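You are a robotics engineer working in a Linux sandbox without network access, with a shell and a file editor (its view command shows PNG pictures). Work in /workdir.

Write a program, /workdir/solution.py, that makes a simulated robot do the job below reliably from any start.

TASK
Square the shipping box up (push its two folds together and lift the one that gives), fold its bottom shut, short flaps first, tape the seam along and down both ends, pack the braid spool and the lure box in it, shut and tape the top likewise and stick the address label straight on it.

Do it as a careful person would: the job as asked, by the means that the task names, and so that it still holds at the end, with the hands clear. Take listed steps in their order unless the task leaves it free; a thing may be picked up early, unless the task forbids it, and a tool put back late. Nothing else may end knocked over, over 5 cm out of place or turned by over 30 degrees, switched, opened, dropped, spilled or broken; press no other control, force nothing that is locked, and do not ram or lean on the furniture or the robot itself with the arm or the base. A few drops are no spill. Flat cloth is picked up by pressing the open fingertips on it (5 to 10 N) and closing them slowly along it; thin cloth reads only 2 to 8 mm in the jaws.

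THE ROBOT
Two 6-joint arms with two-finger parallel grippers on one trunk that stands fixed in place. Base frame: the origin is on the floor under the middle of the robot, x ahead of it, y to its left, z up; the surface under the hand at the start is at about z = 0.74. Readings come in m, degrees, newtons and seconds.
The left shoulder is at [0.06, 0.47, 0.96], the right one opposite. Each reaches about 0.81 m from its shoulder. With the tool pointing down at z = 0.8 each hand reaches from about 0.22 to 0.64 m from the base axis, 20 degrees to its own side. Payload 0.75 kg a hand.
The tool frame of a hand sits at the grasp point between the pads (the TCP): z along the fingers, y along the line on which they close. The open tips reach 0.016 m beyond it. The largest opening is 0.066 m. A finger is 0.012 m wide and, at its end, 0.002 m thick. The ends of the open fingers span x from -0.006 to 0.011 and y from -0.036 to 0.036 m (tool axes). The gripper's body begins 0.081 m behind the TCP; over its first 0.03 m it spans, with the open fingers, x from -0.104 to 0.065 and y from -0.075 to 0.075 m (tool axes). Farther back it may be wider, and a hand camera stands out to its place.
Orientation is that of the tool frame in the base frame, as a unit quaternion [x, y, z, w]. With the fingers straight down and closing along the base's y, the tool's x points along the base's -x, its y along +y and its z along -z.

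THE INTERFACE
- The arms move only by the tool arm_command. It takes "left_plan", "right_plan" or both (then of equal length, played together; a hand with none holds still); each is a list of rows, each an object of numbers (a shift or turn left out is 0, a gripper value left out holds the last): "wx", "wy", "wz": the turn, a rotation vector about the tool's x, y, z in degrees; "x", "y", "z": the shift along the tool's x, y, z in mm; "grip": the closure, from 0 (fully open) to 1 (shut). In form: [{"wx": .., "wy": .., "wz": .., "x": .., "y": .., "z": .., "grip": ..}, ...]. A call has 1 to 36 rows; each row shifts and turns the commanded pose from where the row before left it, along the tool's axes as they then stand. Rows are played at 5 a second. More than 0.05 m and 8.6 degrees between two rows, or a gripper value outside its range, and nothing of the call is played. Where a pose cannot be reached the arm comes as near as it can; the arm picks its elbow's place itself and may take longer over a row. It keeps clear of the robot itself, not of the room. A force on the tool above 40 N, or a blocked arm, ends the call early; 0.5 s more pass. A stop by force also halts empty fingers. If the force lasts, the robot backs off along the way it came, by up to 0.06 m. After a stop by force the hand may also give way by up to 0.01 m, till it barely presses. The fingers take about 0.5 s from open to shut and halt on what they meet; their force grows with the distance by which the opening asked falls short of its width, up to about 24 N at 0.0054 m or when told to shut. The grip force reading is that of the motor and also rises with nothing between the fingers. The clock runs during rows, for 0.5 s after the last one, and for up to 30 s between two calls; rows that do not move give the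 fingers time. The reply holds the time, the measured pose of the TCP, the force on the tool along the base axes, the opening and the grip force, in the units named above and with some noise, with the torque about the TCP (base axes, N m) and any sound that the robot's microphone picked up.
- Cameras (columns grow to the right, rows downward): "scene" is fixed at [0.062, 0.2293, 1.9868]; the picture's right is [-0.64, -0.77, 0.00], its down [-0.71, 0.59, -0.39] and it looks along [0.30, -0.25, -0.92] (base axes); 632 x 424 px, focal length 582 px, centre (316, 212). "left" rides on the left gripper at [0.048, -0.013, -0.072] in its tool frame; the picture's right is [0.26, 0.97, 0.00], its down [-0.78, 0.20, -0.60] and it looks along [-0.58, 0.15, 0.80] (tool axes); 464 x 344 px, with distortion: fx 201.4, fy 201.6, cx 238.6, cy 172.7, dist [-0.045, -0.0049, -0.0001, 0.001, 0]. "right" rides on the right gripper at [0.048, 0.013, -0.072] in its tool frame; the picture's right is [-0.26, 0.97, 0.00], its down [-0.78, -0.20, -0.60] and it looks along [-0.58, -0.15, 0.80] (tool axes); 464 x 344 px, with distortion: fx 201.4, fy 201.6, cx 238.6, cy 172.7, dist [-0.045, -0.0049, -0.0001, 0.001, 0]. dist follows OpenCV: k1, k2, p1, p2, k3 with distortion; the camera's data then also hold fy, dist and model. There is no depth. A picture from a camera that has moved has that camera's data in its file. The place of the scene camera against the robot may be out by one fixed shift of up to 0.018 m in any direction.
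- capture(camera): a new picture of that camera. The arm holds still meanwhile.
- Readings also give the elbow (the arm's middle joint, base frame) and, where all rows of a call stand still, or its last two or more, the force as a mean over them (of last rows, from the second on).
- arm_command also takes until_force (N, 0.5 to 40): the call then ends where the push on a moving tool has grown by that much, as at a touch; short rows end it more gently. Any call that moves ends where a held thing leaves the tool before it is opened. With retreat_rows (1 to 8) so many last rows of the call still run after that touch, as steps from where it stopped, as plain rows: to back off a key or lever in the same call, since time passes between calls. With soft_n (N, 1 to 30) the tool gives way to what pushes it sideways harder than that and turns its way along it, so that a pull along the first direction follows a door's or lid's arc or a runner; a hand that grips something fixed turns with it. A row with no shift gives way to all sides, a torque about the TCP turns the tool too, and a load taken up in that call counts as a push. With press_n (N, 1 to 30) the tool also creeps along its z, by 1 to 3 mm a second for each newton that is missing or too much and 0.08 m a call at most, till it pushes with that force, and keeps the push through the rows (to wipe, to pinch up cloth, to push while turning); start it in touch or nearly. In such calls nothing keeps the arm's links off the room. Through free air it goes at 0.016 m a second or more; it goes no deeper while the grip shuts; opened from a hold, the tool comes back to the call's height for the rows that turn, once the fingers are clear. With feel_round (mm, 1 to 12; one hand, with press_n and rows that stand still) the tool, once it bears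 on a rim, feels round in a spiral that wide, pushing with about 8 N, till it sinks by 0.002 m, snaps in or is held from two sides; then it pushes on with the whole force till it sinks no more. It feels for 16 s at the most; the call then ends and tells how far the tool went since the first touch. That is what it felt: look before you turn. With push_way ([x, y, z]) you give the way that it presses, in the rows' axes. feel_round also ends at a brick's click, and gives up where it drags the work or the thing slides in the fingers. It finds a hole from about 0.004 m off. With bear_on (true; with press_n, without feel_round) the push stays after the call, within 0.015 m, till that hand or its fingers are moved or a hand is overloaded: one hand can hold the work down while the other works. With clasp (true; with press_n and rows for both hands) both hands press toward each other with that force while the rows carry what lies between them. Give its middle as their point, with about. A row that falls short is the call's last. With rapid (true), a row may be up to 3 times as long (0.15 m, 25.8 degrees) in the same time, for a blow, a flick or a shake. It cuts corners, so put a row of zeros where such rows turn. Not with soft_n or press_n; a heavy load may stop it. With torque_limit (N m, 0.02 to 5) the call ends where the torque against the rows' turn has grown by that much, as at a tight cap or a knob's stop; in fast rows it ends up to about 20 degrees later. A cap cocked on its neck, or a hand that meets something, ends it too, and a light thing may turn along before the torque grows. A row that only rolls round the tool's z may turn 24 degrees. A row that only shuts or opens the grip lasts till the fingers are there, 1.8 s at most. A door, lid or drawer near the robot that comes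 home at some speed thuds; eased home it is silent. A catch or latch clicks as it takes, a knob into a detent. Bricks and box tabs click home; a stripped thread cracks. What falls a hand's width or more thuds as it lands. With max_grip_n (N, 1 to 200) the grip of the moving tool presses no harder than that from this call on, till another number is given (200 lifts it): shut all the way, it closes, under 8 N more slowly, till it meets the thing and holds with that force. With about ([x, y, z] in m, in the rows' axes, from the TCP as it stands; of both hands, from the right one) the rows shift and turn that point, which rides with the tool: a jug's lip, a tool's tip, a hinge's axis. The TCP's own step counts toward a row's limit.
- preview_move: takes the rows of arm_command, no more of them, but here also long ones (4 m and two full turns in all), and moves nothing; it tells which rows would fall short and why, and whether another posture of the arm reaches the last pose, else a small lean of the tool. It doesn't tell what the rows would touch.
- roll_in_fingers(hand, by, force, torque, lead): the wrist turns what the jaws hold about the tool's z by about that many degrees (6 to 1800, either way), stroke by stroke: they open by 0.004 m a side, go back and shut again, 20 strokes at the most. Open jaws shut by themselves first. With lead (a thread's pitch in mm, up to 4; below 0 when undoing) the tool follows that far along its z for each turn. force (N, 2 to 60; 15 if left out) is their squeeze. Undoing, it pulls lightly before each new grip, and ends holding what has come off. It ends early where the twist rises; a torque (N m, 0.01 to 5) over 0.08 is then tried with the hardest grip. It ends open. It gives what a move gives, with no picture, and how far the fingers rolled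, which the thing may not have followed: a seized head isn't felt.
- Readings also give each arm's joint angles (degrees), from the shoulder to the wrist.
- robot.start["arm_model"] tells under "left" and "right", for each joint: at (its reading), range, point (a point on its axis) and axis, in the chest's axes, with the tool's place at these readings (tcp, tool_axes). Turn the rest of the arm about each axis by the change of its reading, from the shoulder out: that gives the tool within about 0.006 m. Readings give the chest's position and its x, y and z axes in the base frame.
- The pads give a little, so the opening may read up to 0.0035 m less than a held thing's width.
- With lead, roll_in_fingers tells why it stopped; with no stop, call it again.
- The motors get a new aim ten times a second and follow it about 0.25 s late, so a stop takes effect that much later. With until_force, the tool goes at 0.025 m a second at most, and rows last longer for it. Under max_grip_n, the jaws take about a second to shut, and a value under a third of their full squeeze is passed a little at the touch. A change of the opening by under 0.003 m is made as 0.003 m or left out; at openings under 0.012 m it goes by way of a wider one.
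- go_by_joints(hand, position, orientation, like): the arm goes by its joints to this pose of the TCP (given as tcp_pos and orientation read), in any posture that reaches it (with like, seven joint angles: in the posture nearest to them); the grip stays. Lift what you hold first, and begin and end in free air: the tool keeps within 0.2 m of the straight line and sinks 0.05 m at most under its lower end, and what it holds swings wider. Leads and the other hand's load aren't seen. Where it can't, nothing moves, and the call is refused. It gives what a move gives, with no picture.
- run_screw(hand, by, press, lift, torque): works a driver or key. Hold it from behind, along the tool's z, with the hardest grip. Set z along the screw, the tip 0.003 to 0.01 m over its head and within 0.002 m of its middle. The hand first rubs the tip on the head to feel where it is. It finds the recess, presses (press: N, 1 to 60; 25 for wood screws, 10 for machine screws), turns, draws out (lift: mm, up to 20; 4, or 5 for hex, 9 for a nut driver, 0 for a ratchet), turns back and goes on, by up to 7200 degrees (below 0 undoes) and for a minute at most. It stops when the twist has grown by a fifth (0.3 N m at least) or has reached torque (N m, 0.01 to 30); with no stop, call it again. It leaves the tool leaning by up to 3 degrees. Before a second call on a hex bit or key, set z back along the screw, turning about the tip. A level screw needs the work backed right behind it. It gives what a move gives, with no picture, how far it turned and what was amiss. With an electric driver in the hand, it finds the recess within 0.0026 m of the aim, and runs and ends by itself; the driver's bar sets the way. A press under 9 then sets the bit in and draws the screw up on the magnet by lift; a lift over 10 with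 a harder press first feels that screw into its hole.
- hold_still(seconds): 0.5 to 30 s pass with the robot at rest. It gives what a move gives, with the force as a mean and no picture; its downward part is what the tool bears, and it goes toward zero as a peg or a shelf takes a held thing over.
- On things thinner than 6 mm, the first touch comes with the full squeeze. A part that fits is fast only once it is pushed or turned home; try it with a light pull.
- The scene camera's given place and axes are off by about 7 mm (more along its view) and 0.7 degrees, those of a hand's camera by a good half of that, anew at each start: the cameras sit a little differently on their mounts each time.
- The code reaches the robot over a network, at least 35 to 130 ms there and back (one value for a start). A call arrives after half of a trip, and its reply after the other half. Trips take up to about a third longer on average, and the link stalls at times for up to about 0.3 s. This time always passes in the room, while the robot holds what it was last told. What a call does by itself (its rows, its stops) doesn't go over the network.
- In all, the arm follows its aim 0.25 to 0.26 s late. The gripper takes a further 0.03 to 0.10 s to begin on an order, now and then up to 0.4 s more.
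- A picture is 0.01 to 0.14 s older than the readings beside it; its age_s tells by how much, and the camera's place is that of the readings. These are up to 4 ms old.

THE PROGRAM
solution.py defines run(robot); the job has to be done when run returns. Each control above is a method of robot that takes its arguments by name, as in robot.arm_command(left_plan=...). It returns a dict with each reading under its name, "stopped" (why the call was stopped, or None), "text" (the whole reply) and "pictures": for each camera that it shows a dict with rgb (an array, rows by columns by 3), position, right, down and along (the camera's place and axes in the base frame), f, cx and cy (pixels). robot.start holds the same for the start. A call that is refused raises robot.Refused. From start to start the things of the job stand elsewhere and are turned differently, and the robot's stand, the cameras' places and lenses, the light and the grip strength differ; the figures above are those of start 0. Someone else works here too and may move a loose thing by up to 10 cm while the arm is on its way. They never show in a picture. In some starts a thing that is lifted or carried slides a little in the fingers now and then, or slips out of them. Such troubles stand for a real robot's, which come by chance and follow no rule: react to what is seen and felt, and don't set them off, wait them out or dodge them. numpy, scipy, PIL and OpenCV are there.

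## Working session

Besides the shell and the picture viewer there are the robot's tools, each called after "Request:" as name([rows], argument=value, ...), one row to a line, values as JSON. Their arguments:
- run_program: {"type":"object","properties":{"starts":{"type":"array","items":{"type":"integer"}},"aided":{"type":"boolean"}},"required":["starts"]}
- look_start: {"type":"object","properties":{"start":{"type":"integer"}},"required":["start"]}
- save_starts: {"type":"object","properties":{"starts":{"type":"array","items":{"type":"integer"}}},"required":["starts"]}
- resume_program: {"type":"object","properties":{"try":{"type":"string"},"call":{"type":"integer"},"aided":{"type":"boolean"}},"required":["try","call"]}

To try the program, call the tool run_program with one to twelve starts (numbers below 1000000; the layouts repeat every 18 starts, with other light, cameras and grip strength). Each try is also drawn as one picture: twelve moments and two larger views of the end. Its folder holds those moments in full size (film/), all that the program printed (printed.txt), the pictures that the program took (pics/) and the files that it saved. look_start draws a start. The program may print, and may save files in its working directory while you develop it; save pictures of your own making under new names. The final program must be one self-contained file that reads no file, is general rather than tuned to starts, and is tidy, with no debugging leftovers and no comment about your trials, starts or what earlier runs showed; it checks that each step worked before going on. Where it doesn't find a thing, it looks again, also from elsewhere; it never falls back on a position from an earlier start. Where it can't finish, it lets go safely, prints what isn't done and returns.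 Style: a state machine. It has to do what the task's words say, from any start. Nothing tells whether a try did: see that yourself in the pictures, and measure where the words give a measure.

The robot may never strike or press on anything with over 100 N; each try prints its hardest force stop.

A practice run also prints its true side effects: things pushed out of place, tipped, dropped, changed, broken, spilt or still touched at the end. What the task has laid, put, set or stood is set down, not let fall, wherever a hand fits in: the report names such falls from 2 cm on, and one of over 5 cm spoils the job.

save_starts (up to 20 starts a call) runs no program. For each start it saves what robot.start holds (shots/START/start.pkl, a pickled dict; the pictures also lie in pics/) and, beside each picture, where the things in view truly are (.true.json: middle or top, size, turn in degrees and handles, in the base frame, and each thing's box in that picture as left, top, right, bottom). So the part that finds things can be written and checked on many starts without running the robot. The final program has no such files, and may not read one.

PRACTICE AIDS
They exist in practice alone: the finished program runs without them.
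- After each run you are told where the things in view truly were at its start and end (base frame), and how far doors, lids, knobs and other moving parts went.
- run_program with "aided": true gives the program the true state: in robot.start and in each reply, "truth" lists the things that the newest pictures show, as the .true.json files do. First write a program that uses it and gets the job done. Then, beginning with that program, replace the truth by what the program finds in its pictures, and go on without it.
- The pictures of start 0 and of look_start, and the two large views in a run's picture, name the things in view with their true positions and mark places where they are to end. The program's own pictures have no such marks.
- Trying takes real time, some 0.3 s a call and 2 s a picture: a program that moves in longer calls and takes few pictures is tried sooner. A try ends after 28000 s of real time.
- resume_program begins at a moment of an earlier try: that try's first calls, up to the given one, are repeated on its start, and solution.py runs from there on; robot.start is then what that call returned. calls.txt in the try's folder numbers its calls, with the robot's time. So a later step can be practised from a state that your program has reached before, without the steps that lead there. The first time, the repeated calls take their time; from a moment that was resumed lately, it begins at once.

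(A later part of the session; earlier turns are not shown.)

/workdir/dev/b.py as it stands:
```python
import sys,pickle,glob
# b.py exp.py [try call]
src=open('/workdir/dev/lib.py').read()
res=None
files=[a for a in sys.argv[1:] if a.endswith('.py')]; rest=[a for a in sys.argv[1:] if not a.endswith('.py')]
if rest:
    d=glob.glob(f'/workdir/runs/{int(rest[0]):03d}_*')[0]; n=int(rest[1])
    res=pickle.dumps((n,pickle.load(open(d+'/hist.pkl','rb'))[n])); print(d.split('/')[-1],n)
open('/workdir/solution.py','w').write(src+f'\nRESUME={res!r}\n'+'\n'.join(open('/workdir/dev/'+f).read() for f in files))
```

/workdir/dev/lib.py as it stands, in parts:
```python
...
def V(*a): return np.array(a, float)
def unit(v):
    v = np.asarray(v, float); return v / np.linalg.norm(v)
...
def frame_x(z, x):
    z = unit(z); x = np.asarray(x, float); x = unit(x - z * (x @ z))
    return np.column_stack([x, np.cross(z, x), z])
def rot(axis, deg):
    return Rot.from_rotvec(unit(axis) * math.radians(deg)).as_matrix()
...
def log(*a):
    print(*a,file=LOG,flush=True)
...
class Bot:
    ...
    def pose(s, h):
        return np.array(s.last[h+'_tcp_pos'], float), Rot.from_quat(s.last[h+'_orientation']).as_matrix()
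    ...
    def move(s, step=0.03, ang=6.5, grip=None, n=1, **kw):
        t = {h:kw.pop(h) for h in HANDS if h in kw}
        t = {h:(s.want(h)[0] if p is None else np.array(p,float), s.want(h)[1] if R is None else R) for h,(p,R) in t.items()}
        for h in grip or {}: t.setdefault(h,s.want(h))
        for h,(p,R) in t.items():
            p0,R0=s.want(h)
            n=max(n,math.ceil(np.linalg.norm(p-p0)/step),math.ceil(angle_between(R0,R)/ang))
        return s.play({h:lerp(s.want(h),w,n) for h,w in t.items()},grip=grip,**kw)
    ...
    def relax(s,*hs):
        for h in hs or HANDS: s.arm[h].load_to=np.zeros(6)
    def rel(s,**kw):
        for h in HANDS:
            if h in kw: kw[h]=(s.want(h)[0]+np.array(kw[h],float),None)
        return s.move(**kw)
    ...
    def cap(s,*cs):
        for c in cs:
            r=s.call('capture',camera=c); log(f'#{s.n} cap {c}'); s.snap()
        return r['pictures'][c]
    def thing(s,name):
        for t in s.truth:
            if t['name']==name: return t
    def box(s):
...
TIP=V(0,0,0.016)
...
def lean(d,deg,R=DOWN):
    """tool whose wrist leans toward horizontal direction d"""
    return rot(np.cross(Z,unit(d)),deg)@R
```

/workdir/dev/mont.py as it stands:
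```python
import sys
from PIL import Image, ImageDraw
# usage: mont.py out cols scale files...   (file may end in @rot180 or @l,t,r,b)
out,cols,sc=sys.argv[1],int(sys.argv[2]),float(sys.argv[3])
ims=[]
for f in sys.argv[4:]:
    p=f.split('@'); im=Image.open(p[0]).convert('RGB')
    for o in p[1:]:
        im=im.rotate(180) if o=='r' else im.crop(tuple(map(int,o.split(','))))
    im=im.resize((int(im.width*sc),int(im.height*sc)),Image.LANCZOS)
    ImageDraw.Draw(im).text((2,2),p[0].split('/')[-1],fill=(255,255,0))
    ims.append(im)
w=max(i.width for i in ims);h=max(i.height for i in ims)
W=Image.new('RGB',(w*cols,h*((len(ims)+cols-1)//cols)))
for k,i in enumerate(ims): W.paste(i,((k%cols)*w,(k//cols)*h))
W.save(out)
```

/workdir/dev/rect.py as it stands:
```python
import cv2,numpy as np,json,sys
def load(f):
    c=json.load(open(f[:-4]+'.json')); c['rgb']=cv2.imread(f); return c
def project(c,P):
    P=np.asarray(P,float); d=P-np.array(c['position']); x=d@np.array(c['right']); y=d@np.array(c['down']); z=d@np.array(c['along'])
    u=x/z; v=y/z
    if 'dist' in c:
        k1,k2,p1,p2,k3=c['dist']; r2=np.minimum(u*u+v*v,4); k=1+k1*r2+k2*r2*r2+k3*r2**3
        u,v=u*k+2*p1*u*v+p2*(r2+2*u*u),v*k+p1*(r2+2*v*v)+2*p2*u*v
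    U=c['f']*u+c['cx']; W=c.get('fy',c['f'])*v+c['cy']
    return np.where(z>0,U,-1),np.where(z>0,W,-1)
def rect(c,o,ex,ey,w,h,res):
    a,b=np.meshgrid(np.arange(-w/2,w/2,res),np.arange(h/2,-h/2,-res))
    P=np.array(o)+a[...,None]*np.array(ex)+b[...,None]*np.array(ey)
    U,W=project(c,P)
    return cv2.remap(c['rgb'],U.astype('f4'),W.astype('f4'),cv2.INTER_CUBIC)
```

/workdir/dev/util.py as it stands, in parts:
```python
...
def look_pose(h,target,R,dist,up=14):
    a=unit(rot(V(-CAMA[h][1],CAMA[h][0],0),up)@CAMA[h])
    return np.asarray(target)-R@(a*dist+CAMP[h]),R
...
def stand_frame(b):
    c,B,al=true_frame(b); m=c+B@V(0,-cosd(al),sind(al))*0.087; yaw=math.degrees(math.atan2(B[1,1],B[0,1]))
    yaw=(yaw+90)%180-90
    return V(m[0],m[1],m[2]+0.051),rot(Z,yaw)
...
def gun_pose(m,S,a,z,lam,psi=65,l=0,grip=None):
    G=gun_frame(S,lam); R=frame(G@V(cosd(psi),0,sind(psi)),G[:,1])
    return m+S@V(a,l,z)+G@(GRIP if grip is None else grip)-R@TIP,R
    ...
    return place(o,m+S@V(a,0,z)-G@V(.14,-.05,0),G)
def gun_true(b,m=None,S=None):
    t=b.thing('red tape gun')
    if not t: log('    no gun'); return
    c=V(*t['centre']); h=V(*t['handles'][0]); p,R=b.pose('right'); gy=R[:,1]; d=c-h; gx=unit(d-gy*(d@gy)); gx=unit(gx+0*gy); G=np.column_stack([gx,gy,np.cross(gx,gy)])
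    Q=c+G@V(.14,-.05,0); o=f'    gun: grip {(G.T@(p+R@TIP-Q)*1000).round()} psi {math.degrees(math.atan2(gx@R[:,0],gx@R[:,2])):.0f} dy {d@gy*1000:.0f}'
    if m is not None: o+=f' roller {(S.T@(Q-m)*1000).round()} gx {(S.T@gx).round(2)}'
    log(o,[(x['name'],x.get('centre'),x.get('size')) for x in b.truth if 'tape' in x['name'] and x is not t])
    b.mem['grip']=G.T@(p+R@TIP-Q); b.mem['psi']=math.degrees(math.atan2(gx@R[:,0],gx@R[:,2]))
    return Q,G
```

Request:
resume_program(try="045_start4", call=142, aided=true)

```text
start 4: the program ran to its end; ended at 279 s after 19 calls; force stops 0; side effects: order carton back bottom is still touched; order carton front bottom is still touched; order gun is still touched; picture: runs/046_start4/film.png
truly, at the start (base frame, m): shipping box middle [0.45, -0.09, 0.742], turned -90.0 degrees; braid spool middle [0.41, 0.085, 0.76], turned -173.0 degrees; shipping box inside top [0.405, -0.09, 0.828], turned -90.0 degrees; lure box middle [0.389, 0.234, 0.757], turned -20.0 degrees; address label middle [0.57, 0.14, 0.815], turned -90.0 degrees; shipping box front bottom flap middle [0.356, -0.09, 0.742], turned to 0.0 degrees (shut 90.0, open 0.0); shipping box left bottom flap middle [0.36, -0.055, 0.749], turned to 0.0 degrees (shut 90.0, open 0.0); shipping box back bottom flap middle [0.356, -0.26, 0.752], turned to 0.0 degrees (shut 90.0, open 0.0); shipping box left wall middle [0.45, -0.055, 0.749], turned to 2.0 degrees (shut 90.0, open 0.0); shipping box back wall middle [0.45, -0.26, 0.752], turned to 178.0 degrees (shut 90.0, open 0.0); label feeder middle [0.596, 0.14, 0.777], turned -90.0 degrees; shipping box left top flap middle [0.54, -0.055, 0.749], turned to 0.0 degrees (shut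 90.0, open 0.0); shipping box front top flap middle [0.544, -0.09, 0.742], turned to 0.0 degrees (shut 90.0, open 0.0); shipping box back top flap middle [0.544, -0.26, 0.752], turned to 0.0 degrees (shut 90.0, open 0.0); black crank grip middle [0.48, 0.485, 0.766], turned -90.0 degrees; gold cap nut middle [0.55, 0.5, 0.757], turned -90.0 degrees
truly, at the end (base frame, m): shipping box middle [0.433, -0.05, 0.876], turned 150.0 degrees; braid spool middle [0.41, 0.085, 0.76], turned -173.0 degrees; lure box middle [0.389, 0.234, 0.757], turned -20.0 degrees; address label middle [0.57, 0.14, 0.815], turned -90.0 degrees; shipping box left bottom flap middle [0.455, -0.162, 0.923], turned to 90.0 degrees (shut 90.0, open 0.0); shipping box front bottom flap middle [0.411, -0.087, 0.927], turned to 90.3 degrees (shut 90.0, open 0.0); shipping box back bottom flap middle [0.362, -0.16, 0.927], turned to 89.8 degrees (shut 90.0, open 0.0); shipping box right bottom flap middle [0.318, -0.085, 0.923], turned to 90.1 degrees (shut 90.0, open 0.0); shipping box back wall middle [0.34, -0.197, 0.876], turned to 92.0 degrees (shut 90.0, open 0.0); red tape gun middle [0.253, -0.035, 1.099], turned -57.0 degrees; shipping box right wall middle [0.281, -0.062, 0.876], turned to 88.0 degrees (shut 90.0, open 0.0); shipping box right top flap middle [0.281, -0.062, 0.787], turned to 0.2 degrees (shut 90.0, open 0.0); label feeder middle [0.596, 0.14, 0.777], turned -90.0 degrees; leaflet middle [0.784, -0.175, 0.873], turned -90.0 degrees
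truly, parts that move: shipping box front bottom flap turns from 90 (shut) to 0 (open) degrees: 0 at the start, 0 to 90.3 on the way, 90.3 at the end; shipping box left bottom flap turns from 90 (shut) to 0 (open) degrees: 0 at the start, 0 to 90 on the way, 90 at the end; shipping box back bottom flap turns from 90 (shut) to 0 (open) degrees: 0 at the start, 0 to 90.3 on the way, 89.8 at the end; shipping box left wall turns from 90 (shut) to 0 (open) degrees: 2 at the start, 2 to 88.2 on the way, 87.9 at the end; shipping box back wall turns from 90 (shut) to 0 (open) degrees: 178 at the start, 91.8 to 178 on the way, 92 at the end; shipping box left top flap turns from 90 (shut) to 0 (open) degrees: 0 at the start, -0.3 to 0 on the way, -0.3 at the end; shipping box front top flap turns from 90 (shut) to 0 (open) degrees: 0 at the start, -3 to 2.5 on the way, -1.2 at the end; shipping box back top flap turns from 90 (shut) to 0 (open) degrees: 0 at the start, -2 to 3.5 on the way, 1.8 at the end
```

```bash
cd /workdir/dev && ./L | grep -v 'track\|settle' | cut -c1-170; cd $(ls -d ../runs/* | tail -1)/pics; python3 /workdir/dev/mont.py /tmp/a.png 4 1.6 $(ls *scene.png | tail -4 | sed 's/$/@200,200,440,424/')
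```

```text
/workdir/runs/046_start4
#143  r 179 6 1200 e 2 -2 -2 F -1 1 -8 w22
#144  r 174 7 1194 e -1 2 1 F 2 1 0 w22
    gun: grip [-242.   33.    9.] psi 50 dy 16 roller [-212.  155.   77.] gx [-0.    0.65 -0.76] []
#146  r 152 32 1110 e 1 0 2 F 1 -9 -8 w22
    gun: grip [-243.   43.   10.] psi 50 dy 14 roller [-152.   -3.  -44.] gx [ 0.34 -0.01 -0.94] []
#149  r 161 25 1102 e -7 4 -1 F -3 10 -3 w22
    gun: grip [-243.   42.   10.] psi 50 dy 15 roller [-142.   -2.  -50.] gx [ 0.33 -0.   -0.94] []
#150  r 166 21 1102 e -11 6 0 F -3 11 -3 w22
    gun: grip [-243.   40.    9.] psi 50 dy 16 roller [-141.   -3.  -52.] gx [ 0.32 -0.01 -0.95] []
#151  r 172 16 1103 e -14 6 0 F -5 11 -3 w22
    gun: grip [-243.   37.    9.] psi 50 dy 19 roller [-138.   -4.  -54.] gx [ 0.31 -0.01 -0.95] []
#152  r 178 12 1104 e -16 7 1 F -5 11 -2 w22
    gun: grip [-243.   35.    9.] psi 50 dy 21 roller [-134.   -2.  -54.] gx [ 0.3   0.   -0.95] []
#155  r 180 10 1120 e -13 6 -3 F -4 2 -10 w23
    gun: grip [-243.   33.   10.] psi 50 dy 23 roller [-132.   -2.  -38.] gx [ 0.31  0.   -0.95] []
#156  r 180 10 1140 e -13 6 -3 F -4 2 -9 w23
    gun: grip [-243.   32.    9.] psi 50 dy 24 roller [-132.   -3.  -17.] gx [ 0.31 -0.   -0.95] []
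#157  r 214 -11 1174 e -13 7 -3 F -4 3 -9 w23
    gun: grip [-245.   33.    9.] psi 51 dy 22 roller [-130.   -6.    0.] gx [ 0.15 -0.02 -0.99] []
#158  r 283 -56 1184 e -16 10 -2 F -3 9 -3 w23
    !! None ['heard: rip']
    gun: grip [-248.   28.   11.] psi 51 dy 26 roller [-121.  -11.   -3.] gx [-0.11 -0.03 -0.99] []
    BOX[0.433, -0.048, 0.876] y149 t90 babof=90 fbof=90 lbof=90 rbof=90 rw=88
#160  r 258 -38 1219 e 2 -2 0 F -3 -7 -10 w22
    !! None ['heard: rip']
    gun: grip [-250.   42.   11.] psi 50 dy 14 roller [-103.   -5.   33.] gx [ 0.02 -0.01 -1.  ] []
    BOX[0.433, -0.05, 0.876] y150 t90 babof=90 fbof=90 lbof=90 rbof=90 rw=88
```

View /tmp/a.png

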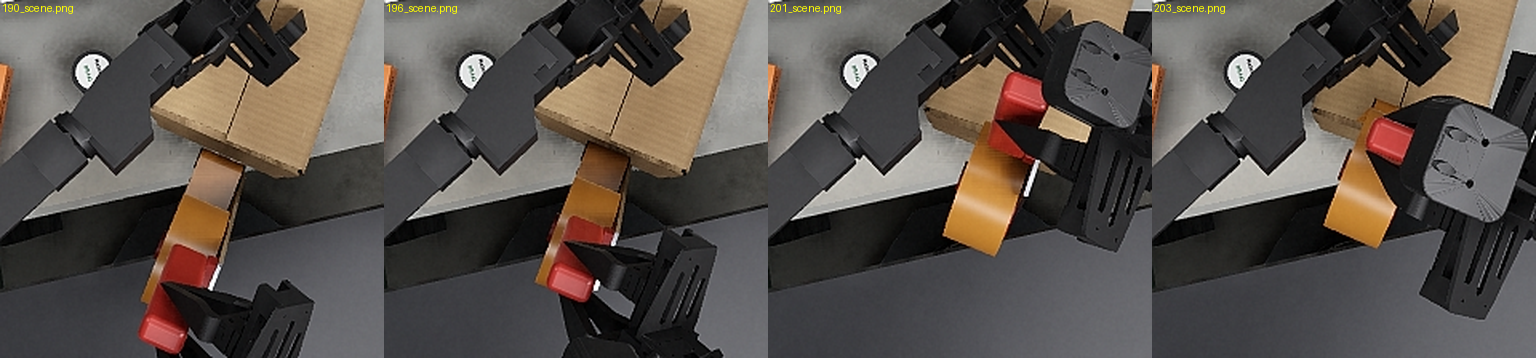

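```bash
cd /workdir/dev && python3 - <<'E'
s=open('util.py').read()
a=s.index('def gun_true')
s=s[:a]+'''def gun_true(b,m=None,S=None):
    t=b.thing('red tape gun')
    if not t: log('    no gun'); return
    c=V(*t['centre']); h=V(*t['handles'][0]); p,R=b.pose('right'); gy=R[:,1]; d=c-h; gx=unit(d-gy*(d@gy)); gz=np.cross(gx,gy)
    de=math.degrees(math.atan2(d@gy,d@gx))-9.7; G=rot(gz,de)@np.column_stack([gx,gy,gz])
    Q=c+G@V(.14,-.05,0); b.mem['grip']=G.T@(p+R@TIP-Q); b.mem['psi']=math.degrees(math.atan2(gx@R[:,0],gx@R[:,2]))
    o=f"    gun: grip {(b.mem['grip']*1000).round()} psi {b.mem['psi']:.0f} de {de:.0f}"
    if m is not None: g=S.T@G[:,0]; o+=f' roller {(S.T@(Q-m)*1000).round()} lam {math.degrees(math.atan2(-g[0],-g[2])):.0f} off {math.degrees(math.asin(g[1])):.0f}'
    log(o); return Q,G
'''
open('util.py','w').write(s)
E
cat > f4.py <<'E'
def exp(b):
    m,S=stand_frame(b); b.mem.update(m=m,S=S); gun_true(b,m,S)
    g=b.mem['grip']; psi=b.mem['psi']; g[1]=0.033
    P=lambda a,z,lam:gun_pose(m,S,a,z,lam,psi=psi,grip=g)
    b.move(right=P(-0.09,0.0,0),step=0.004); gun_true(b,m,S)
    b.relax(); b.rel(left=(0,0,0.03)); b.move(left=(V(0.33,0.15,1.03),None)); b.box(); gun_true(b,m,S)
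    for a,lam in((-0.05,10),(0.0,20),(0.05,25)):
        b.move(right=P(a,0.0,lam),step=0.006); gun_true(b,m,S); b.box()
    b.cap('scene')
    p,R=look_pose('left',m+S@V(-0.11,0,-0.01),lean(V(-0.5,0.8,0),60,frame_x(-Z,V(-0.5,0.8,0))),0.2); b.move(left=(p,R)); b.cap('left')
    for a,lam in((0.1,30),(0.125,35)):
        b.move(right=P(a,0.0,lam),step=0.006); gun_true(b,m,S); b.box()
    b.cap('scene','left')
E
python3 b.py util.py f4.py 46 161
```

```text
046_start4 161
```

Request:
resume_program(try="046_start4", call=161, aided=true)

```text
start 4: the program ran to its end; ended at 304 s after 13 calls; force stops 0; side effects: order gun is still touched; picture: runs/047_start4/film.png
truly, at the start (base frame, m): shipping box middle [0.45, -0.09, 0.742], turned -90.0 degrees; braid spool middle [0.41, 0.085, 0.76], turned -173.0 degrees; shipping box inside top [0.405, -0.09, 0.828], turned -90.0 degrees; lure box middle [0.389, 0.234, 0.757], turned -20.0 degrees; address label middle [0.57, 0.14, 0.815], turned -90.0 degrees; shipping box front bottom flap middle [0.356, -0.09, 0.742], turned to 0.0 degrees (shut 90.0, open 0.0); shipping box left bottom flap middle [0.36, -0.055, 0.749], turned to 0.0 degrees (shut 90.0, open 0.0); shipping box back bottom flap middle [0.356, -0.26, 0.752], turned to 0.0 degrees (shut 90.0, open 0.0); shipping box left wall middle [0.45, -0.055, 0.749], turned to 2.0 degrees (shut 90.0, open 0.0); shipping box back wall middle [0.45, -0.26, 0.752], turned to 178.0 degrees (shut 90.0, open 0.0); label feeder middle [0.596, 0.14, 0.777], turned -90.0 degrees; shipping box left top flap middle [0.54, -0.055, 0.749], turned to 0.0 degrees (shut 90.0, open 0.0); shipping box front top flap middle [0.544, -0.09, 0.742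], turned to 0.0 degrees (shut 90.0, open 0.0); shipping box back top flap middle [0.544, -0.26, 0.752], turned to 0.0 degrees (shut 90.0, open 0.0); black crank grip middle [0.48, 0.485, 0.766], turned -90.0 degrees; gold cap nut middle [0.55, 0.5, 0.757], turned -90.0 degrees
truly, at the end (base frame, m): shipping box middle [0.433, -0.049, 0.876], turned 150.0 degrees; braid spool middle [0.41, 0.085, 0.76], turned -173.0 degrees; shipping box inside top [0.389, -0.124, 0.921], turned 150.0 degrees; lure box middle [0.389, 0.234, 0.757], turned -20.0 degrees; address label middle [0.57, 0.14, 0.815], turned -90.0 degrees; shipping box right wall middle [0.281, -0.062, 0.876], turned to 88.0 degrees (shut 90.0, open 0.0); shipping box right top flap middle [0.281, -0.062, 0.787], turned to 0.2 degrees (shut 90.0, open 0.0); red tape gun middle [0.552, -0.168, 1.07], turned 109.0 degrees; shipping box right bottom flap middle [0.318, -0.085, 0.923], turned to 90.0 degrees (shut 90.0, open 0.0); shipping box front bottom flap middle [0.411, -0.087, 0.927], turned to 90.2 degrees (shut 90.0, open 0.0); shipping box front top flap middle [0.433, -0.049, 0.783], turned to 0.1 degrees (shut 90.0, open 0.0); shipping box back bottom flap middle [0.362, -0.159, 0.927], turned to 90.2 degrees (shut 90.0, open 0.0); shipping box back wall middle [0.341, -0.197, 0.876], turned to 92.0 degrees (shut 90.0, open 0.0); shipping box left bottom flap middle [0.455, -0.161, 0.923], turned to 90.0 degrees (shut 90.0, open 0.0); shipping box left wall middle [0.492, -0.184, 0.876], turned to 88.0 degrees (shut 90.0, open 0.0); leaflet middle [0.784, -0.175, 0.873], turned -90.0 degrees
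truly, parts that move: shipping box front bottom flap turns from 90 (shut) to 0 (open) degrees: 0 at the start, 0 to 90.3 on the way, 90.2 at the end; shipping box left bottom flap turns from 90 (shut) to 0 (open) degrees: 0 at the start, 0 to 90 on the way, 90 at the end; shipping box back bottom flap turns from 90 (shut) to 0 (open) degrees: 0 at the start, 0 to 90.3 on the way, 90.2 at the end; shipping box left wall turns from 90 (shut) to 0 (open) degrees: 2 at the start, 2 to 88 on the way, 88 at the end; shipping box back wall turns from 90 (shut) to 0 (open) degrees: 178 at the start, 92 to 178 on the way, 92 at the end; shipping box left top flap turns from 90 (shut) to 0 (open) degrees: 0 at the start, 0 to 0 on the way, 0 at the end; shipping box front top flap turns from 90 (shut) to 0 (open) degrees: 0 at the start, 0 to 0.3 on the way, 0.1 at the end; shipping box back top flap turns from 90 (shut) to 0 (open) degrees: 0 at the start, 0 to 0 on the way, 0 at the end
```

```bash
cd /workdir/dev && ./L | grep -v 'track\|settle' | cut -c1-170; cd $(ls -d ../runs/* | tail -1)/pics; python3 /workdir/dev/mont.py /tmp/a.png 2 1.3 $(ls *scene.png | tail -2 | sed 's/$/@150,80,614,424/') $(ls *left.png | tail -2 | sed 's/$/@r/')
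```

```text
/workdir/runs/047_start4
    gun: grip [-249.   40.   11.] psi 50 de -1 roller [-107.    8.   34.] lam -2 off -1
#162  r 280 -68 1201 e 0 -1 15 F 2 6 7 w22
    !! None ['heard: rip']
    gun: grip [-252.   39.   12.] psi 51 de -1 roller [-73.   4.  14.] lam -2 off 1
#163  l 416 -133 955 e -2 -1 1 F -2 5 -3 w66
#164  l 332 149 1028 e 2 -1 -2 F 4 -5 0 w66
    !! None ['heard: rip, snap']
    BOX[0.433, -0.05, 0.876] y150 t90 babof=90 fbof=90 lbof=90 rbof=90 rw=88
    gun: grip [-251.   40.    9.] psi 36 de -2 roller [-64.  69.  18.] lam -3 off 16
#165  r 352 -109 1203 e -2 1 15 F -5 -3 0 w22
    gun: grip [-253.   38.   10.] psi 35 de -1 roller [-36.  78.  19.] lam 8 off 18
    BOX[0.433, -0.049, 0.876] y150 t90 babof=90 fbof=90 lbof=90 rbof=90 rw=88
#166  r 434 -155 1196 e -3 1 14 F -6 -2 0 w22
    gun: grip [-254.   38.   10.] psi 32 de 1 roller [ 4. 89. 20.] lam 20 off 20
    BOX[0.433, -0.049, 0.876] y150 t90 babof=90 fbof=90 lbof=90 rbof=90 rw=88
#167  r 495 -191 1188 e -3 1 12 F -8 -2 -1 w22
    gun: grip [-254.   38.   10.] psi 30 de 2 roller [53. 97. 20.] lam 26 off 22
    BOX[0.433, -0.049, 0.876] y150 t90 babof=90 fbof=90 lbof=90 rbof=90 rw=88
   IK? left [0.28  0.082 0.953] 0.312 [-57.  -5. 128. -23.   8.  26.] [-61.  -1. 129.  58.   1. -58.]
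#169  l 217 -1 852 e 0 2 -4 F 0 4 2 w66
#171  r 556 -226 1181 e -4 2 13 F -10 0 -3 w22
    gun: grip [-253.   39.    9.] psi 29 de 1 roller [105. 100.  21.] lam 30 off 23
    BOX[0.433, -0.049, 0.876] y150 t90 babof=90 fbof=90 lbof=90 rbof=90 rw=88
   IK? right [ 0.59  -0.245  1.161] 0.602 [  7.  39.  29.  56.  92. -25.] [  6.  40.  27.  56.  93. -24.]
#172  r 589 -250 1162 e -11 1 4 F -7 0 -2 w22
    gun: grip [-254.   39.    9.] psi 26 de -0 roller [136. 106.  10.] lam 33 off 25
    BOX[0.433, -0.049, 0.876] y150 t90 babof=90 fbof=90 lbof=90 rbof=90 rw=88
```

View /tmp/a.png

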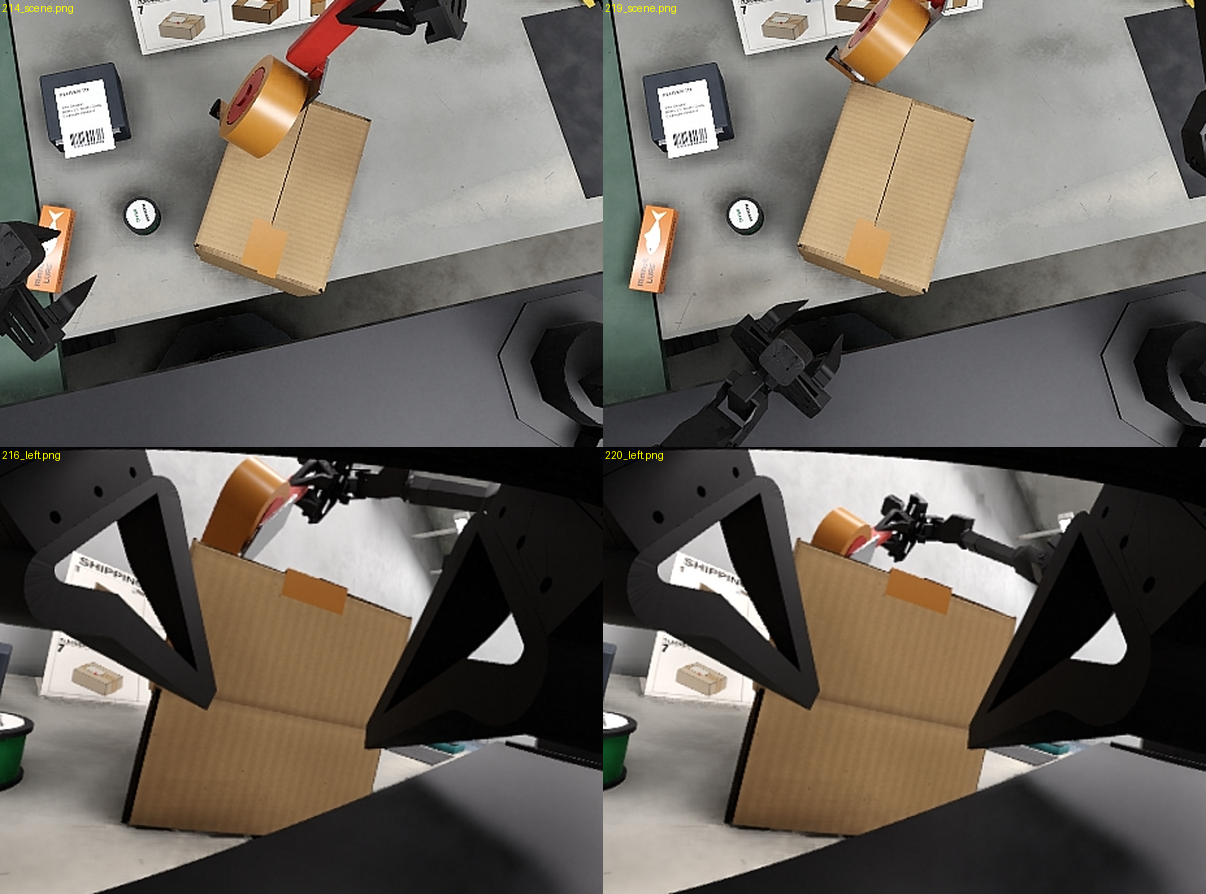

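```bash
cd /workdir/dev && cat > f4.py <<'E'
def exp(b):
    m,S=stand_frame(b); b.mem.update(m=m,S=S); gun_true(b,m,S)
    g=b.mem['grip']; psi=b.mem['psi']; g[1]=0.033
    P=lambda a,z,lam:gun_pose(m,S,a,z,lam,psi=psi,grip=g)
    for lam,a in ((-20,-0.09),(-35,-0.115),(-35,-0.09),(-50,-0.115),(-50,-0.09)):
        log('TEST',lam,a)
        b.move(right=P(-0.16,-0.06,lam)); gun_true(b,m,S)
        b.move(right=P(a,-0.06,lam),step=0.005); gun_true(b,m,S); t=b.last['text']
        b.move(right=P(a,-0.035,lam),step=0.005); gun_true(b,m,S); t+=b.last['text']
        b.move(right=P(-0.17,-0.02,lam),step=0.01); t+=b.last['text']
        if 'rip' in t: break
    b.move(right=P(-0.17,0.03,0),step=0.01); b.cap('scene'); b.box()
E
python3 b.py util.py f4.py 46 148
```

```text
046_start4 148
```

Request:
resume_program(try="046_start4", call=148, aided=true)

```text
start 4: the program ran to its end; ended at 268 s after 6 calls; force stops 0; side effects: order carton back bottom is still touched; order carton front bottom is still touched; order gun is still touched; picture: runs/048_start4/film.png
truly, at the start (base frame, m): shipping box middle [0.45, -0.09, 0.742], turned -90.0 degrees; braid spool middle [0.41, 0.085, 0.76], turned -173.0 degrees; shipping box inside top [0.405, -0.09, 0.828], turned -90.0 degrees; lure box middle [0.389, 0.234, 0.757], turned -20.0 degrees; address label middle [0.57, 0.14, 0.815], turned -90.0 degrees; shipping box front bottom flap middle [0.356, -0.09, 0.742], turned to 0.0 degrees (shut 90.0, open 0.0); shipping box left bottom flap middle [0.36, -0.055, 0.749], turned to 0.0 degrees (shut 90.0, open 0.0); shipping box back bottom flap middle [0.356, -0.26, 0.752], turned to 0.0 degrees (shut 90.0, open 0.0); shipping box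 left wall middle [0.45, -0.055, 0.749], turned to 2.0 degrees (shut 90.0, open 0.0); shipping box back wall middle [0.45, -0.26, 0.752], turned to 178.0 degrees (shut 90.0, open 0.0); label feeder middle [0.596, 0.14, 0.777], turned -90.0 degrees; shipping box left top flap middle [0.54, -0.055, 0.749], turned to 0.0 degrees (shut 90.0, open 0.0); shipping box front top flap middle [0.544, -0.09, 0.742], turned to 0.0 degrees (shut 90.0, open 0.0); shipping box back top flap middle [0.544, -0.26, 0.752], turned to 0.0 degrees (shut 90.0, open 0.0); black crank grip middle [0.48, 0.485, 0.766], turned -90.0 degrees; gold cap nut middle [0.55, 0.5, 0.757], turned -90.0 degrees
truly, at the end (base frame, m): shipping box middle [0.434, -0.047, 0.876], turned 148.0 degrees; braid spool middle [0.41, 0.085, 0.76], turned -173.0 degrees; shipping box inside top [0.388, -0.12, 0.921], turned 148.0 degrees; lure box middle [0.389, 0.234, 0.757], turned -20.0 degrees; address label middle [0.57, 0.14, 0.815], turned -90.0 degrees; shipping box left bottom flap middle [0.452, -0.16, 0.923], turned to 90.0 degrees (shut 90.0, open 0.0); shipping box front bottom flap middle [0.411, -0.083, 0.927], turned to 90.3 degrees (shut 90.0, open 0.0); shipping box back bottom flap middle [0.359, -0.154, 0.927], turned to 89.7 degrees (shut 90.0, open 0.0); shipping box right bottom flap middle [0.318, -0.078, 0.923], turned to 90.0 degrees (shut 90.0, open 0.0); shipping box back wall middle [0.336, -0.191, 0.876], turned to 92.0 degrees (shut 90.0, open 0.0); red tape gun middle [0.209, -0.001, 1.089], turned -28.0 degrees; shipping box right wall middle [0.282, -0.054, 0.876], turned to 88.0 degrees (shut 90.0, open 0.0); shipping box right top flap middle [0.282, -0.054, 0.787], turned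 to 0.2 degrees (shut 90.0, open 0.0); label feeder middle [0.596, 0.14, 0.777], turned -90.0 degrees; leaflet middle [0.784, -0.175, 0.873], turned -90.0 degrees
truly, parts that move: shipping box front bottom flap turns from 90 (shut) to 0 (open) degrees: 0 at the start, 0 to 90.3 on the way, 90.3 at the end; shipping box left bottom flap turns from 90 (shut) to 0 (open) degrees: 0 at the start, 0 to 90 on the way, 90 at the end; shipping box back bottom flap turns from 90 (shut) to 0 (open) degrees: 0 at the start, 0 to 89.8 on the way, 89.7 at the end; shipping box left wall turns from 90 (shut) to 0 (open) degrees: 2 at the start, 2 to 2 on the way, 2 at the end; shipping box back wall turns from 90 (shut) to 0 (open) degrees: 178 at the start, 92 to 178 on the way, 92 at the end; shipping box left top flap turns from 90 (shut) to 0 (open) degrees: 0 at the start, 0 to 0 on the way, 0 at the end; shipping box front top flap turns from 90 (shut) to 0 (open) degrees: 0 at the start, 0 to 0 on the way, 0 at the end; shipping box back top flap turns from 90 (shut) to 0 (open) degrees: 0 at the start, 0 to 0 on the way, 0 at the end
```

```bash
cd /workdir/dev && ./L | grep -v 'track\|settle' | cut -c1-170
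```

```text
/workdir/runs/048_start4
    gun: grip [-243.   41.   10.] psi 50 de -1 roller [-150.   -3.  -42.] lam -21 off -1
TEST -20 -0.09
#149  r 152 35 1096 e 0 1 2 F 0 2 0 w22
    gun: grip [-242.   40.   10.] psi 50 de -1 roller [-150.    3.  -53.] lam -21 off 0
#150  r 191 3 1094 e -20 9 0 F -4 12 -4 w23
    gun: grip [-244.   39.   10.] psi 50 de 6 roller [-142.    2.  -75.] lam -11 off 1
#151  r 192 2 1116 e -18 8 -3 F -5 3 -10 w23
    gun: grip [-245.   40.    9.] psi 51 de 6 roller [-137.   -3.  -52.] lam -11 off -0
#152  r 144 39 1134 e 0 0 1 F 1 -8 -8 w22
    !! None ['heard: rip']
#153  r 215 -8 1208 e 1 1 -2 F 0 1 -9 w22
    BOX[0.434, -0.047, 0.876] y148 t90 babof=90 fbof=90 lbof=90 rbof=90 rw=88
```

```bash
cd /workdir/dev && cat > f4.py <<'E'
def exp(b):
    m,S=stand_frame(b); b.mem.update(m=m,S=S); gun_true(b,m,S)
    g=b.mem['grip']; psi=b.mem['psi']; g[1]=0.033
    P=lambda a,z,lam:gun_pose(m,S,a,z,lam,psi=psi,grip=g)
    b.move(right=P(-0.125,0.025,0),step=0.005); gun_true(b,m,S)
    b.move(right=P(-0.10,0.003,0),step=0.004); gun_true(b,m,S)
    b.move(right=P(-0.085,0.003,0),step=0.004); gun_true(b,m,S)
    b.relax(); b.rel(left=(0,0,0.03)); b.rel(left=S@V(0,0.1,0.0)); b.move(left=(V(0.36,0.15,1.0),None)); b.box(); gun_true(b,m,S)
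    for a,lam in((-0.05,10),(0.0,20),(0.05,25)):
        b.move(right=P(a,0.003,lam),step=0.006); gun_true(b,m,S); b.box()
    b.cap('scene')
    p,R=look_pose('left',m+S@V(-0.11,0,-0.01),lean(V(-0.5,0.8,0),50,frame_x(-Z,V(-0.5,0.8,0))),0.2); b.move(left=(p,R)); b.cap('left')
E
python3 b.py util.py f4.py 48 154
```

```text
048_start4 154
```

Request:
resume_program(try="048_start4", call=154, aided=true)

```text
start 4: the program crashed; ended at 291 s after 11 calls; force stops 0; side effects: order gun is still touched; picture: runs/049_start4/film.png
truly, at the start (base frame, m): shipping box middle [0.45, -0.09, 0.742], turned -90.0 degrees; braid spool middle [0.41, 0.085, 0.76], turned -173.0 degrees; shipping box inside top [0.405, -0.09, 0.828], turned -90.0 degrees; lure box middle [0.389, 0.234, 0.757], turned -20.0 degrees; address label middle [0.57, 0.14, 0.815], turned -90.0 degrees; shipping box front bottom flap middle [0.356, -0.09, 0.742], turned to 0.0 degrees (shut 90.0, open 0.0); shipping box left bottom flap middle [0.36, -0.055, 0.749], turned to 0.0 degrees (shut 90.0, open 0.0); shipping box back bottom flap middle [0.356, -0.26, 0.752], turned to 0.0 degrees (shut 90.0, open 0.0); shipping box left wall middle [0.45, -0.055, 0.749], turned to 2.0 degrees (shut 90.0, open 0.0); shipping box back wall middle [0.45, -0.26, 0.752], turned to 178.0 degrees (shut 90.0, open 0.0); label feeder middle [0.596, 0.14, 0.777], turned -90.0 degrees; shipping box left top flap middle [0.54, -0.055, 0.749], turned to 0.0 degrees (shut 90.0, open 0.0); shipping box front top flap middle [0.544, -0.09, 0.742], turned to 0.0 degrees (shut 90.0, open 0.0); shipping box back top flap middle [0.544, -0.26, 0.752], turned to 0.0 degrees (shut 90.0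, open 0.0); black crank grip middle [0.48, 0.485, 0.766], turned -90.0 degrees; gold cap nut middle [0.55, 0.5, 0.757], turned -90.0 degrees
truly, at the end (base frame, m): shipping box middle [0.444, -0.028, 0.876], turned 155.0 degrees; braid spool middle [0.41, 0.085, 0.76], turned -173.0 degrees; shipping box inside top [0.407, -0.106, 0.921], turned 155.0 degrees; lure box middle [0.389, 0.234, 0.757], turned -20.0 degrees; address label middle [0.57, 0.14, 0.815], turned -90.0 degrees; shipping box right wall middle [0.294, -0.053, 0.876], turned to 88.0 degrees (shut 90.0, open 0.0); red tape gun middle [0.431, -0.153, 1.09], turned 149.0 degrees; shipping box right bottom flap middle [0.332, -0.073, 0.923], turned to 90.0 degrees (shut 90.0, open 0.0); shipping box right top flap middle [0.294, -0.053, 0.787], turned to 0.2 degrees (shut 90.0, open 0.0); shipping box front bottom flap middle [0.426, -0.066, 0.935], turned to 78.9 degrees (shut 90.0, open 0.0); shipping box back bottom flap middle [0.383, -0.143, 0.927], turned to 90.3 degrees (shut 90.0, open 0.0); shipping box left bottom flap middle [0.476, -0.137, 0.923], turned to 90.0 degrees (shut 90.0, open 0.0); shipping box back wall middle [0.364, -0.182, 0.876], turned to 92.0 degrees (shut 90.0, open 0.0); label feeder middle [0.596, 0.14, 0.777], turned -90.0 degrees
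truly, parts that move: shipping box front bottom flap turns from 90 (shut) to 0 (open) degrees: 0 at the start, 0 to 90.3 on the way, 78.9 at the end; shipping box left bottom flap turns from 90 (shut) to 0 (open) degrees: 0 at the start, 0 to 90 on the way, 90 at the end; shipping box back bottom flap turns from 90 (shut) to 0 (open) degrees: 0 at the start, 0 to 90.3 on the way, 90.3 at the end; shipping box left wall turns from 90 (shut) to 0 (open) degrees: 2 at the start, 2 to 2 on the way, 2 at the end; shipping box back wall turns from 90 (shut) to 0 (open) degrees: 178 at the start, 92 to 178 on the way, 92 at the end; shipping box left top flap turns from 90 (shut) to 0 (open) degrees: 0 at the start, 0 to 0 on the way, 0 at the end; shipping box front top flap turns from 90 (shut) to 0 (open) degrees: 0 at the start, 0 to 0 on the way, 0 at the end; shipping box back top flap turns from 90 (shut) to 0 (open) degrees: 0 at the start, 0 to 0 on the way, 0 at the end
Traceback (most recent call last):
  File "solution.py", line 218, in run
    try: exp(b)
         ~~~^^^
  File "solution.py", line 340, in exp
    p,R=look_pose('left',m+S@V(-0.11,0,-0.01),lean(V(-0.5,0.8,0),50,frame_x(-Z,V(-0.5,0.8,0))),0.2); b.move(left=(p,R)); b.cap('left')
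                                                                                                     ~~~~~~^^^^^^^^^^^^
  File "solution.py", line 152, in move
    return s.play({h:lerp(s.want(h),w,n) for h,w in t.items()},grip=grip,**kw)
           ~~~~~~^^^^^^^^^^^^^^^^^^^^^^^^^^^^^^^^^^^^^^^^^^^^^^^^^^^^^^^^^^^^^
  File "solution.py", line 142, in play
    if 'out of reach' in s.last['text']: raise RuntimeError('short row')
                                         ^^^^^^^^^^^^^^^^^^^^^^^^^^^^^^^
RuntimeError: short row
```

```bash
cd /workdir/dev && ./L | grep -v 'track\|settle' | cut -c1-170;  cd $(ls -d ../runs/* | tail -1)/pics; python3 /workdir/dev/mont.py /tmp/a.png 3 1.2 $(ls *scene.png | tail -2 | sed 's/$/@150,80,614,424/') $(ls *left.png | tail -1 | sed 's/$/@r/')
```

```text
/workdir/runs/049_start4
    gun: grip [-249.   41.   11.] psi 50 de 1 roller [-163.    8.   22.] lam -0 off 0
#155  r 251 -40 1210 e 1 0 -1 F 1 9 2 w22
    gun: grip [-249.   40.   11.] psi 51 de -0 roller [-114.   -3.   24.] lam -1 off -1
#156  r 270 -54 1201 e -1 -1 12 F 2 6 5 w22
    !! None ['heard: snap, rip']
    gun: grip [-250.   40.   11.] psi 51 de 0 roller [-90.   2.  15.] lam -1 off 1
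#157  r 282 -62 1202 e -2 -1 13 F 1 6 6 w22
    !! None ['heard: rip']
    gun: grip [-250.   39.   11.] psi 51 de -0 roller [-75.   3.  15.] lam -1 off 1
#158  l 417 -133 956 e -2 -1 2 F -4 5 -2 w66
#159  l 473 -45 948 e 2 2 -7 F 7 -9 0 w66
#160  l 362 150 998 e 2 -1 -2 F 3 -4 0 w66
    BOX[0.444, -0.026, 0.876] y155 t90 babof=90 fbof=90 lbof=90 rbof=90 rw=88
    gun: grip [-251.   40.   12.] psi 50 de -1 roller [-70.   4.  15.] lam -2 off 1
#161  r 350 -104 1207 e -3 0 16 F -5 -1 2 w22
    gun: grip [-252.   38.   12.] psi 52 de -0 roller [-41.  -1.  15.] lam 9 off 0
    BOX[0.444, -0.028, 0.876] y155 t90 babof=90 fbof=89 lbof=90 rbof=90 rw=88
#162  r 427 -152 1203 e -6 2 18 F -4 -1 4 w22
    gun: grip [-254.   38.   11.] psi 53 de 1 roller [-6. -2. 15.] lam 21 off -0
    BOX[0.444, -0.028, 0.876] y155 t90 babof=90 fbof=79 lbof=90 rbof=90 rw=88
#163  r 488 -189 1195 e -7 3 16 F -8 -2 1 w22
    gun: grip [-254.   38.   11.] psi 52 de 3 roller [35. -2. 16.] lam 27 off -0
    BOX[0.444, -0.028, 0.876] y155 t90 babof=90 fbof=79 lbof=90 rbof=90 rw=88
   IK? left [0.268 0.065 0.921] 0.321 [-60.   1. 127.  -2.   4.   2.] [-64.   5. 127.  87.   4. -90.]
#165  l 277 74 925 e 64 61 52 F 0 -1 2 w66
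    !! None ["left hand out of reach, approached as far as the arm can: row 5 (row 5: the arm can't take that pose from this posture; short by 0.016 m and 0.0 deg
           ~~~~~~^^^^^^^^^^^^^^^^^^^^^^^^^^^^^^^^^^^^^^^^^^^^^^^^^^^^^^^^^^^^^
  File "solution.py", line 142, in play
    if 'out of reach' in s.last['text']: raise RuntimeError('short row')
                                         ^^^^^^^^^^^^^^^^^^^^^^^^^^^^^^^
RuntimeError: short rowls: cannot access '*left.png': No such file or directory
```

View /tmp/a.png

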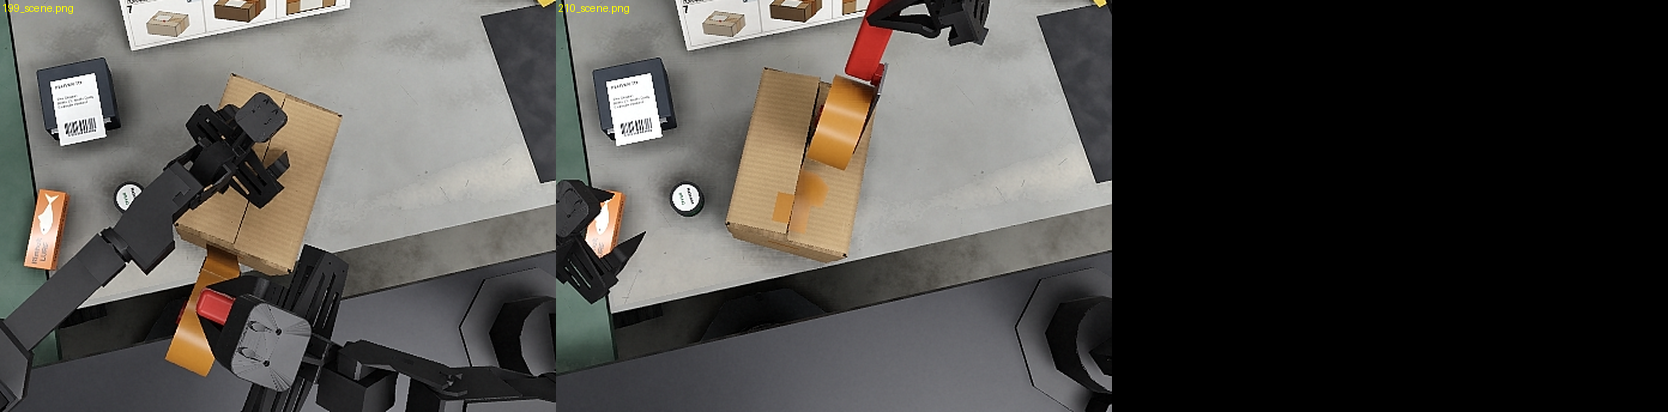

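```bash
cd /workdir/runs/049_start4; python3 - <<'E'
import cv2,glob,numpy as np
a=cv2.imread('pics/210_scene.png')[130:310,280:440]; b=cv2.imread('pics/199_scene.png')[230:410,270:430]
f=cv2.imread('film.png'); print(f.shape, sorted(glob.glob('film/*')))
c=cv2.imread(sorted(glob.glob('film/*'))[-1])[120:300,300:460]
cv2.imwrite('/tmp/a.png',cv2.resize(np.hstack([b,a,c]),None,fx=3.2,fy=3.2,interpolation=cv2.INTER_CUBIC))
E
```

```text
(1000, 1280, 3) ['film/00_257s.png', 'film/01_257s.png', 'film/02_268s.png', 'film/03_268s.png', 'film/04_268s.png', 'film/05_286s.png', 'film/06_286s.png', 'film/07_289s.png', 'film/08_289s.png', 'film/09_289s.png', 'film/10_291s.png', 'film/11_291s.png']
```

View /tmp/a.png

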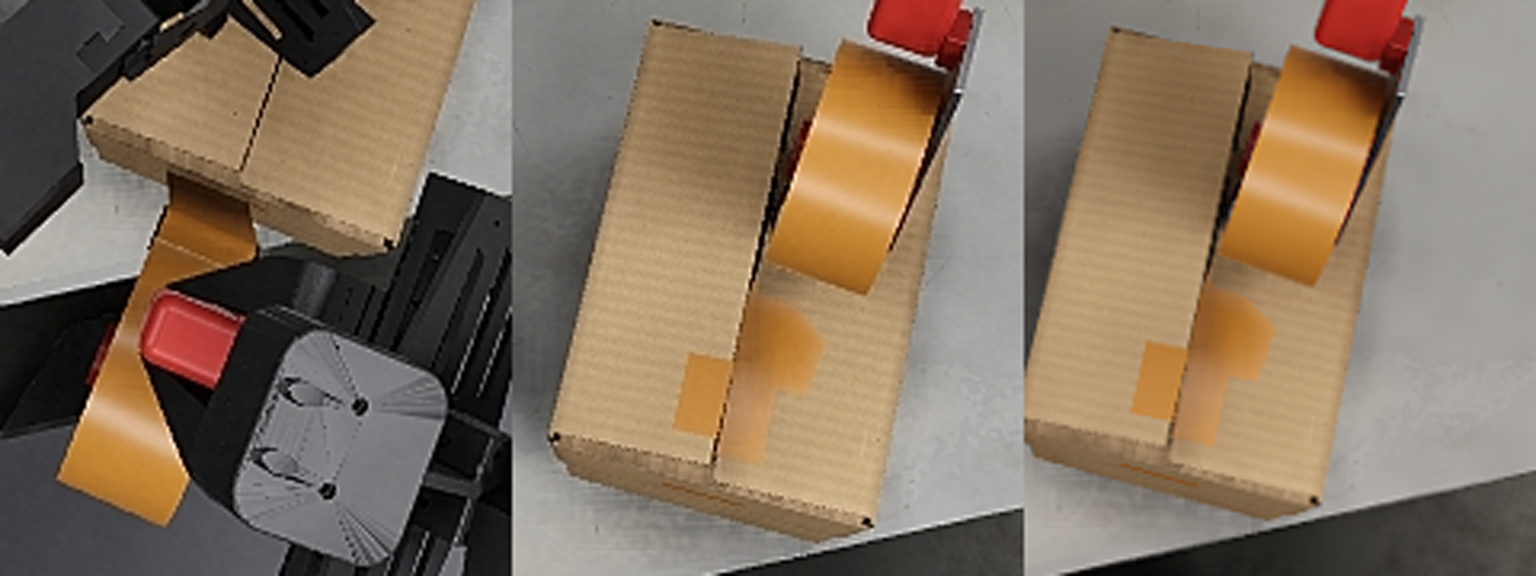

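```bash
cd /workdir/dev; python3 - <<'E'
import glob,json,numpy as np,cv2
from rect import *
# pictures taken close to a lying gun's roller (start 0: centre .414,-.491 yaw 10; start 4: .464,-.491)
out=[]
for f in glob.glob('/workdir/runs/0[0-2]*_start[04]/pics/*_right.png'):
    c=json.load(open(f[:-4]+'.json')); x0=0.414 if 'start0' in f else 0.464
    q=np.array([x0+0.1466,-0.491-0.025,0.77]); d=np.linalg.norm(np.array(c['position'])-q); u,v=project(c,q)
    if 0<u<464 and 0<v<344: out.append((round(d,3),f,x0))
out.sort(); print(out[:6])
ims=[]
for d,f,x0 in out[:4]:
    c=load(f); ims.append(cv2.convertScaleAbs(rect(c,[x0+0.12,-0.5,0.79],[.985,.174,0],[-.174,.985,0],0.12,0.12,0.0003),alpha=1.6))
cv2.imwrite('/tmp/a.png',np.hstack(ims))
E
```

```text
[(np.float64(0.2), '/workdir/runs/002_start0/pics/024_right.png', 0.414), (np.float64(0.202), '/workdir/runs/002_start0/pics/027_right.png', 0.414), (np.float64(0.237), '/workdir/runs/002_start0/pics/022_right.png', 0.414), (np.float64(0.238), '/workdir/runs/002_start0/pics/017_right.png', 0.414), (np.float64(0.269), '/workdir/runs/003_start0/pics/004_right.png', 0.414), (np.float64(0.27), '/workdir/runs/014_start0/pics/016_right.png', 0.414)]
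```

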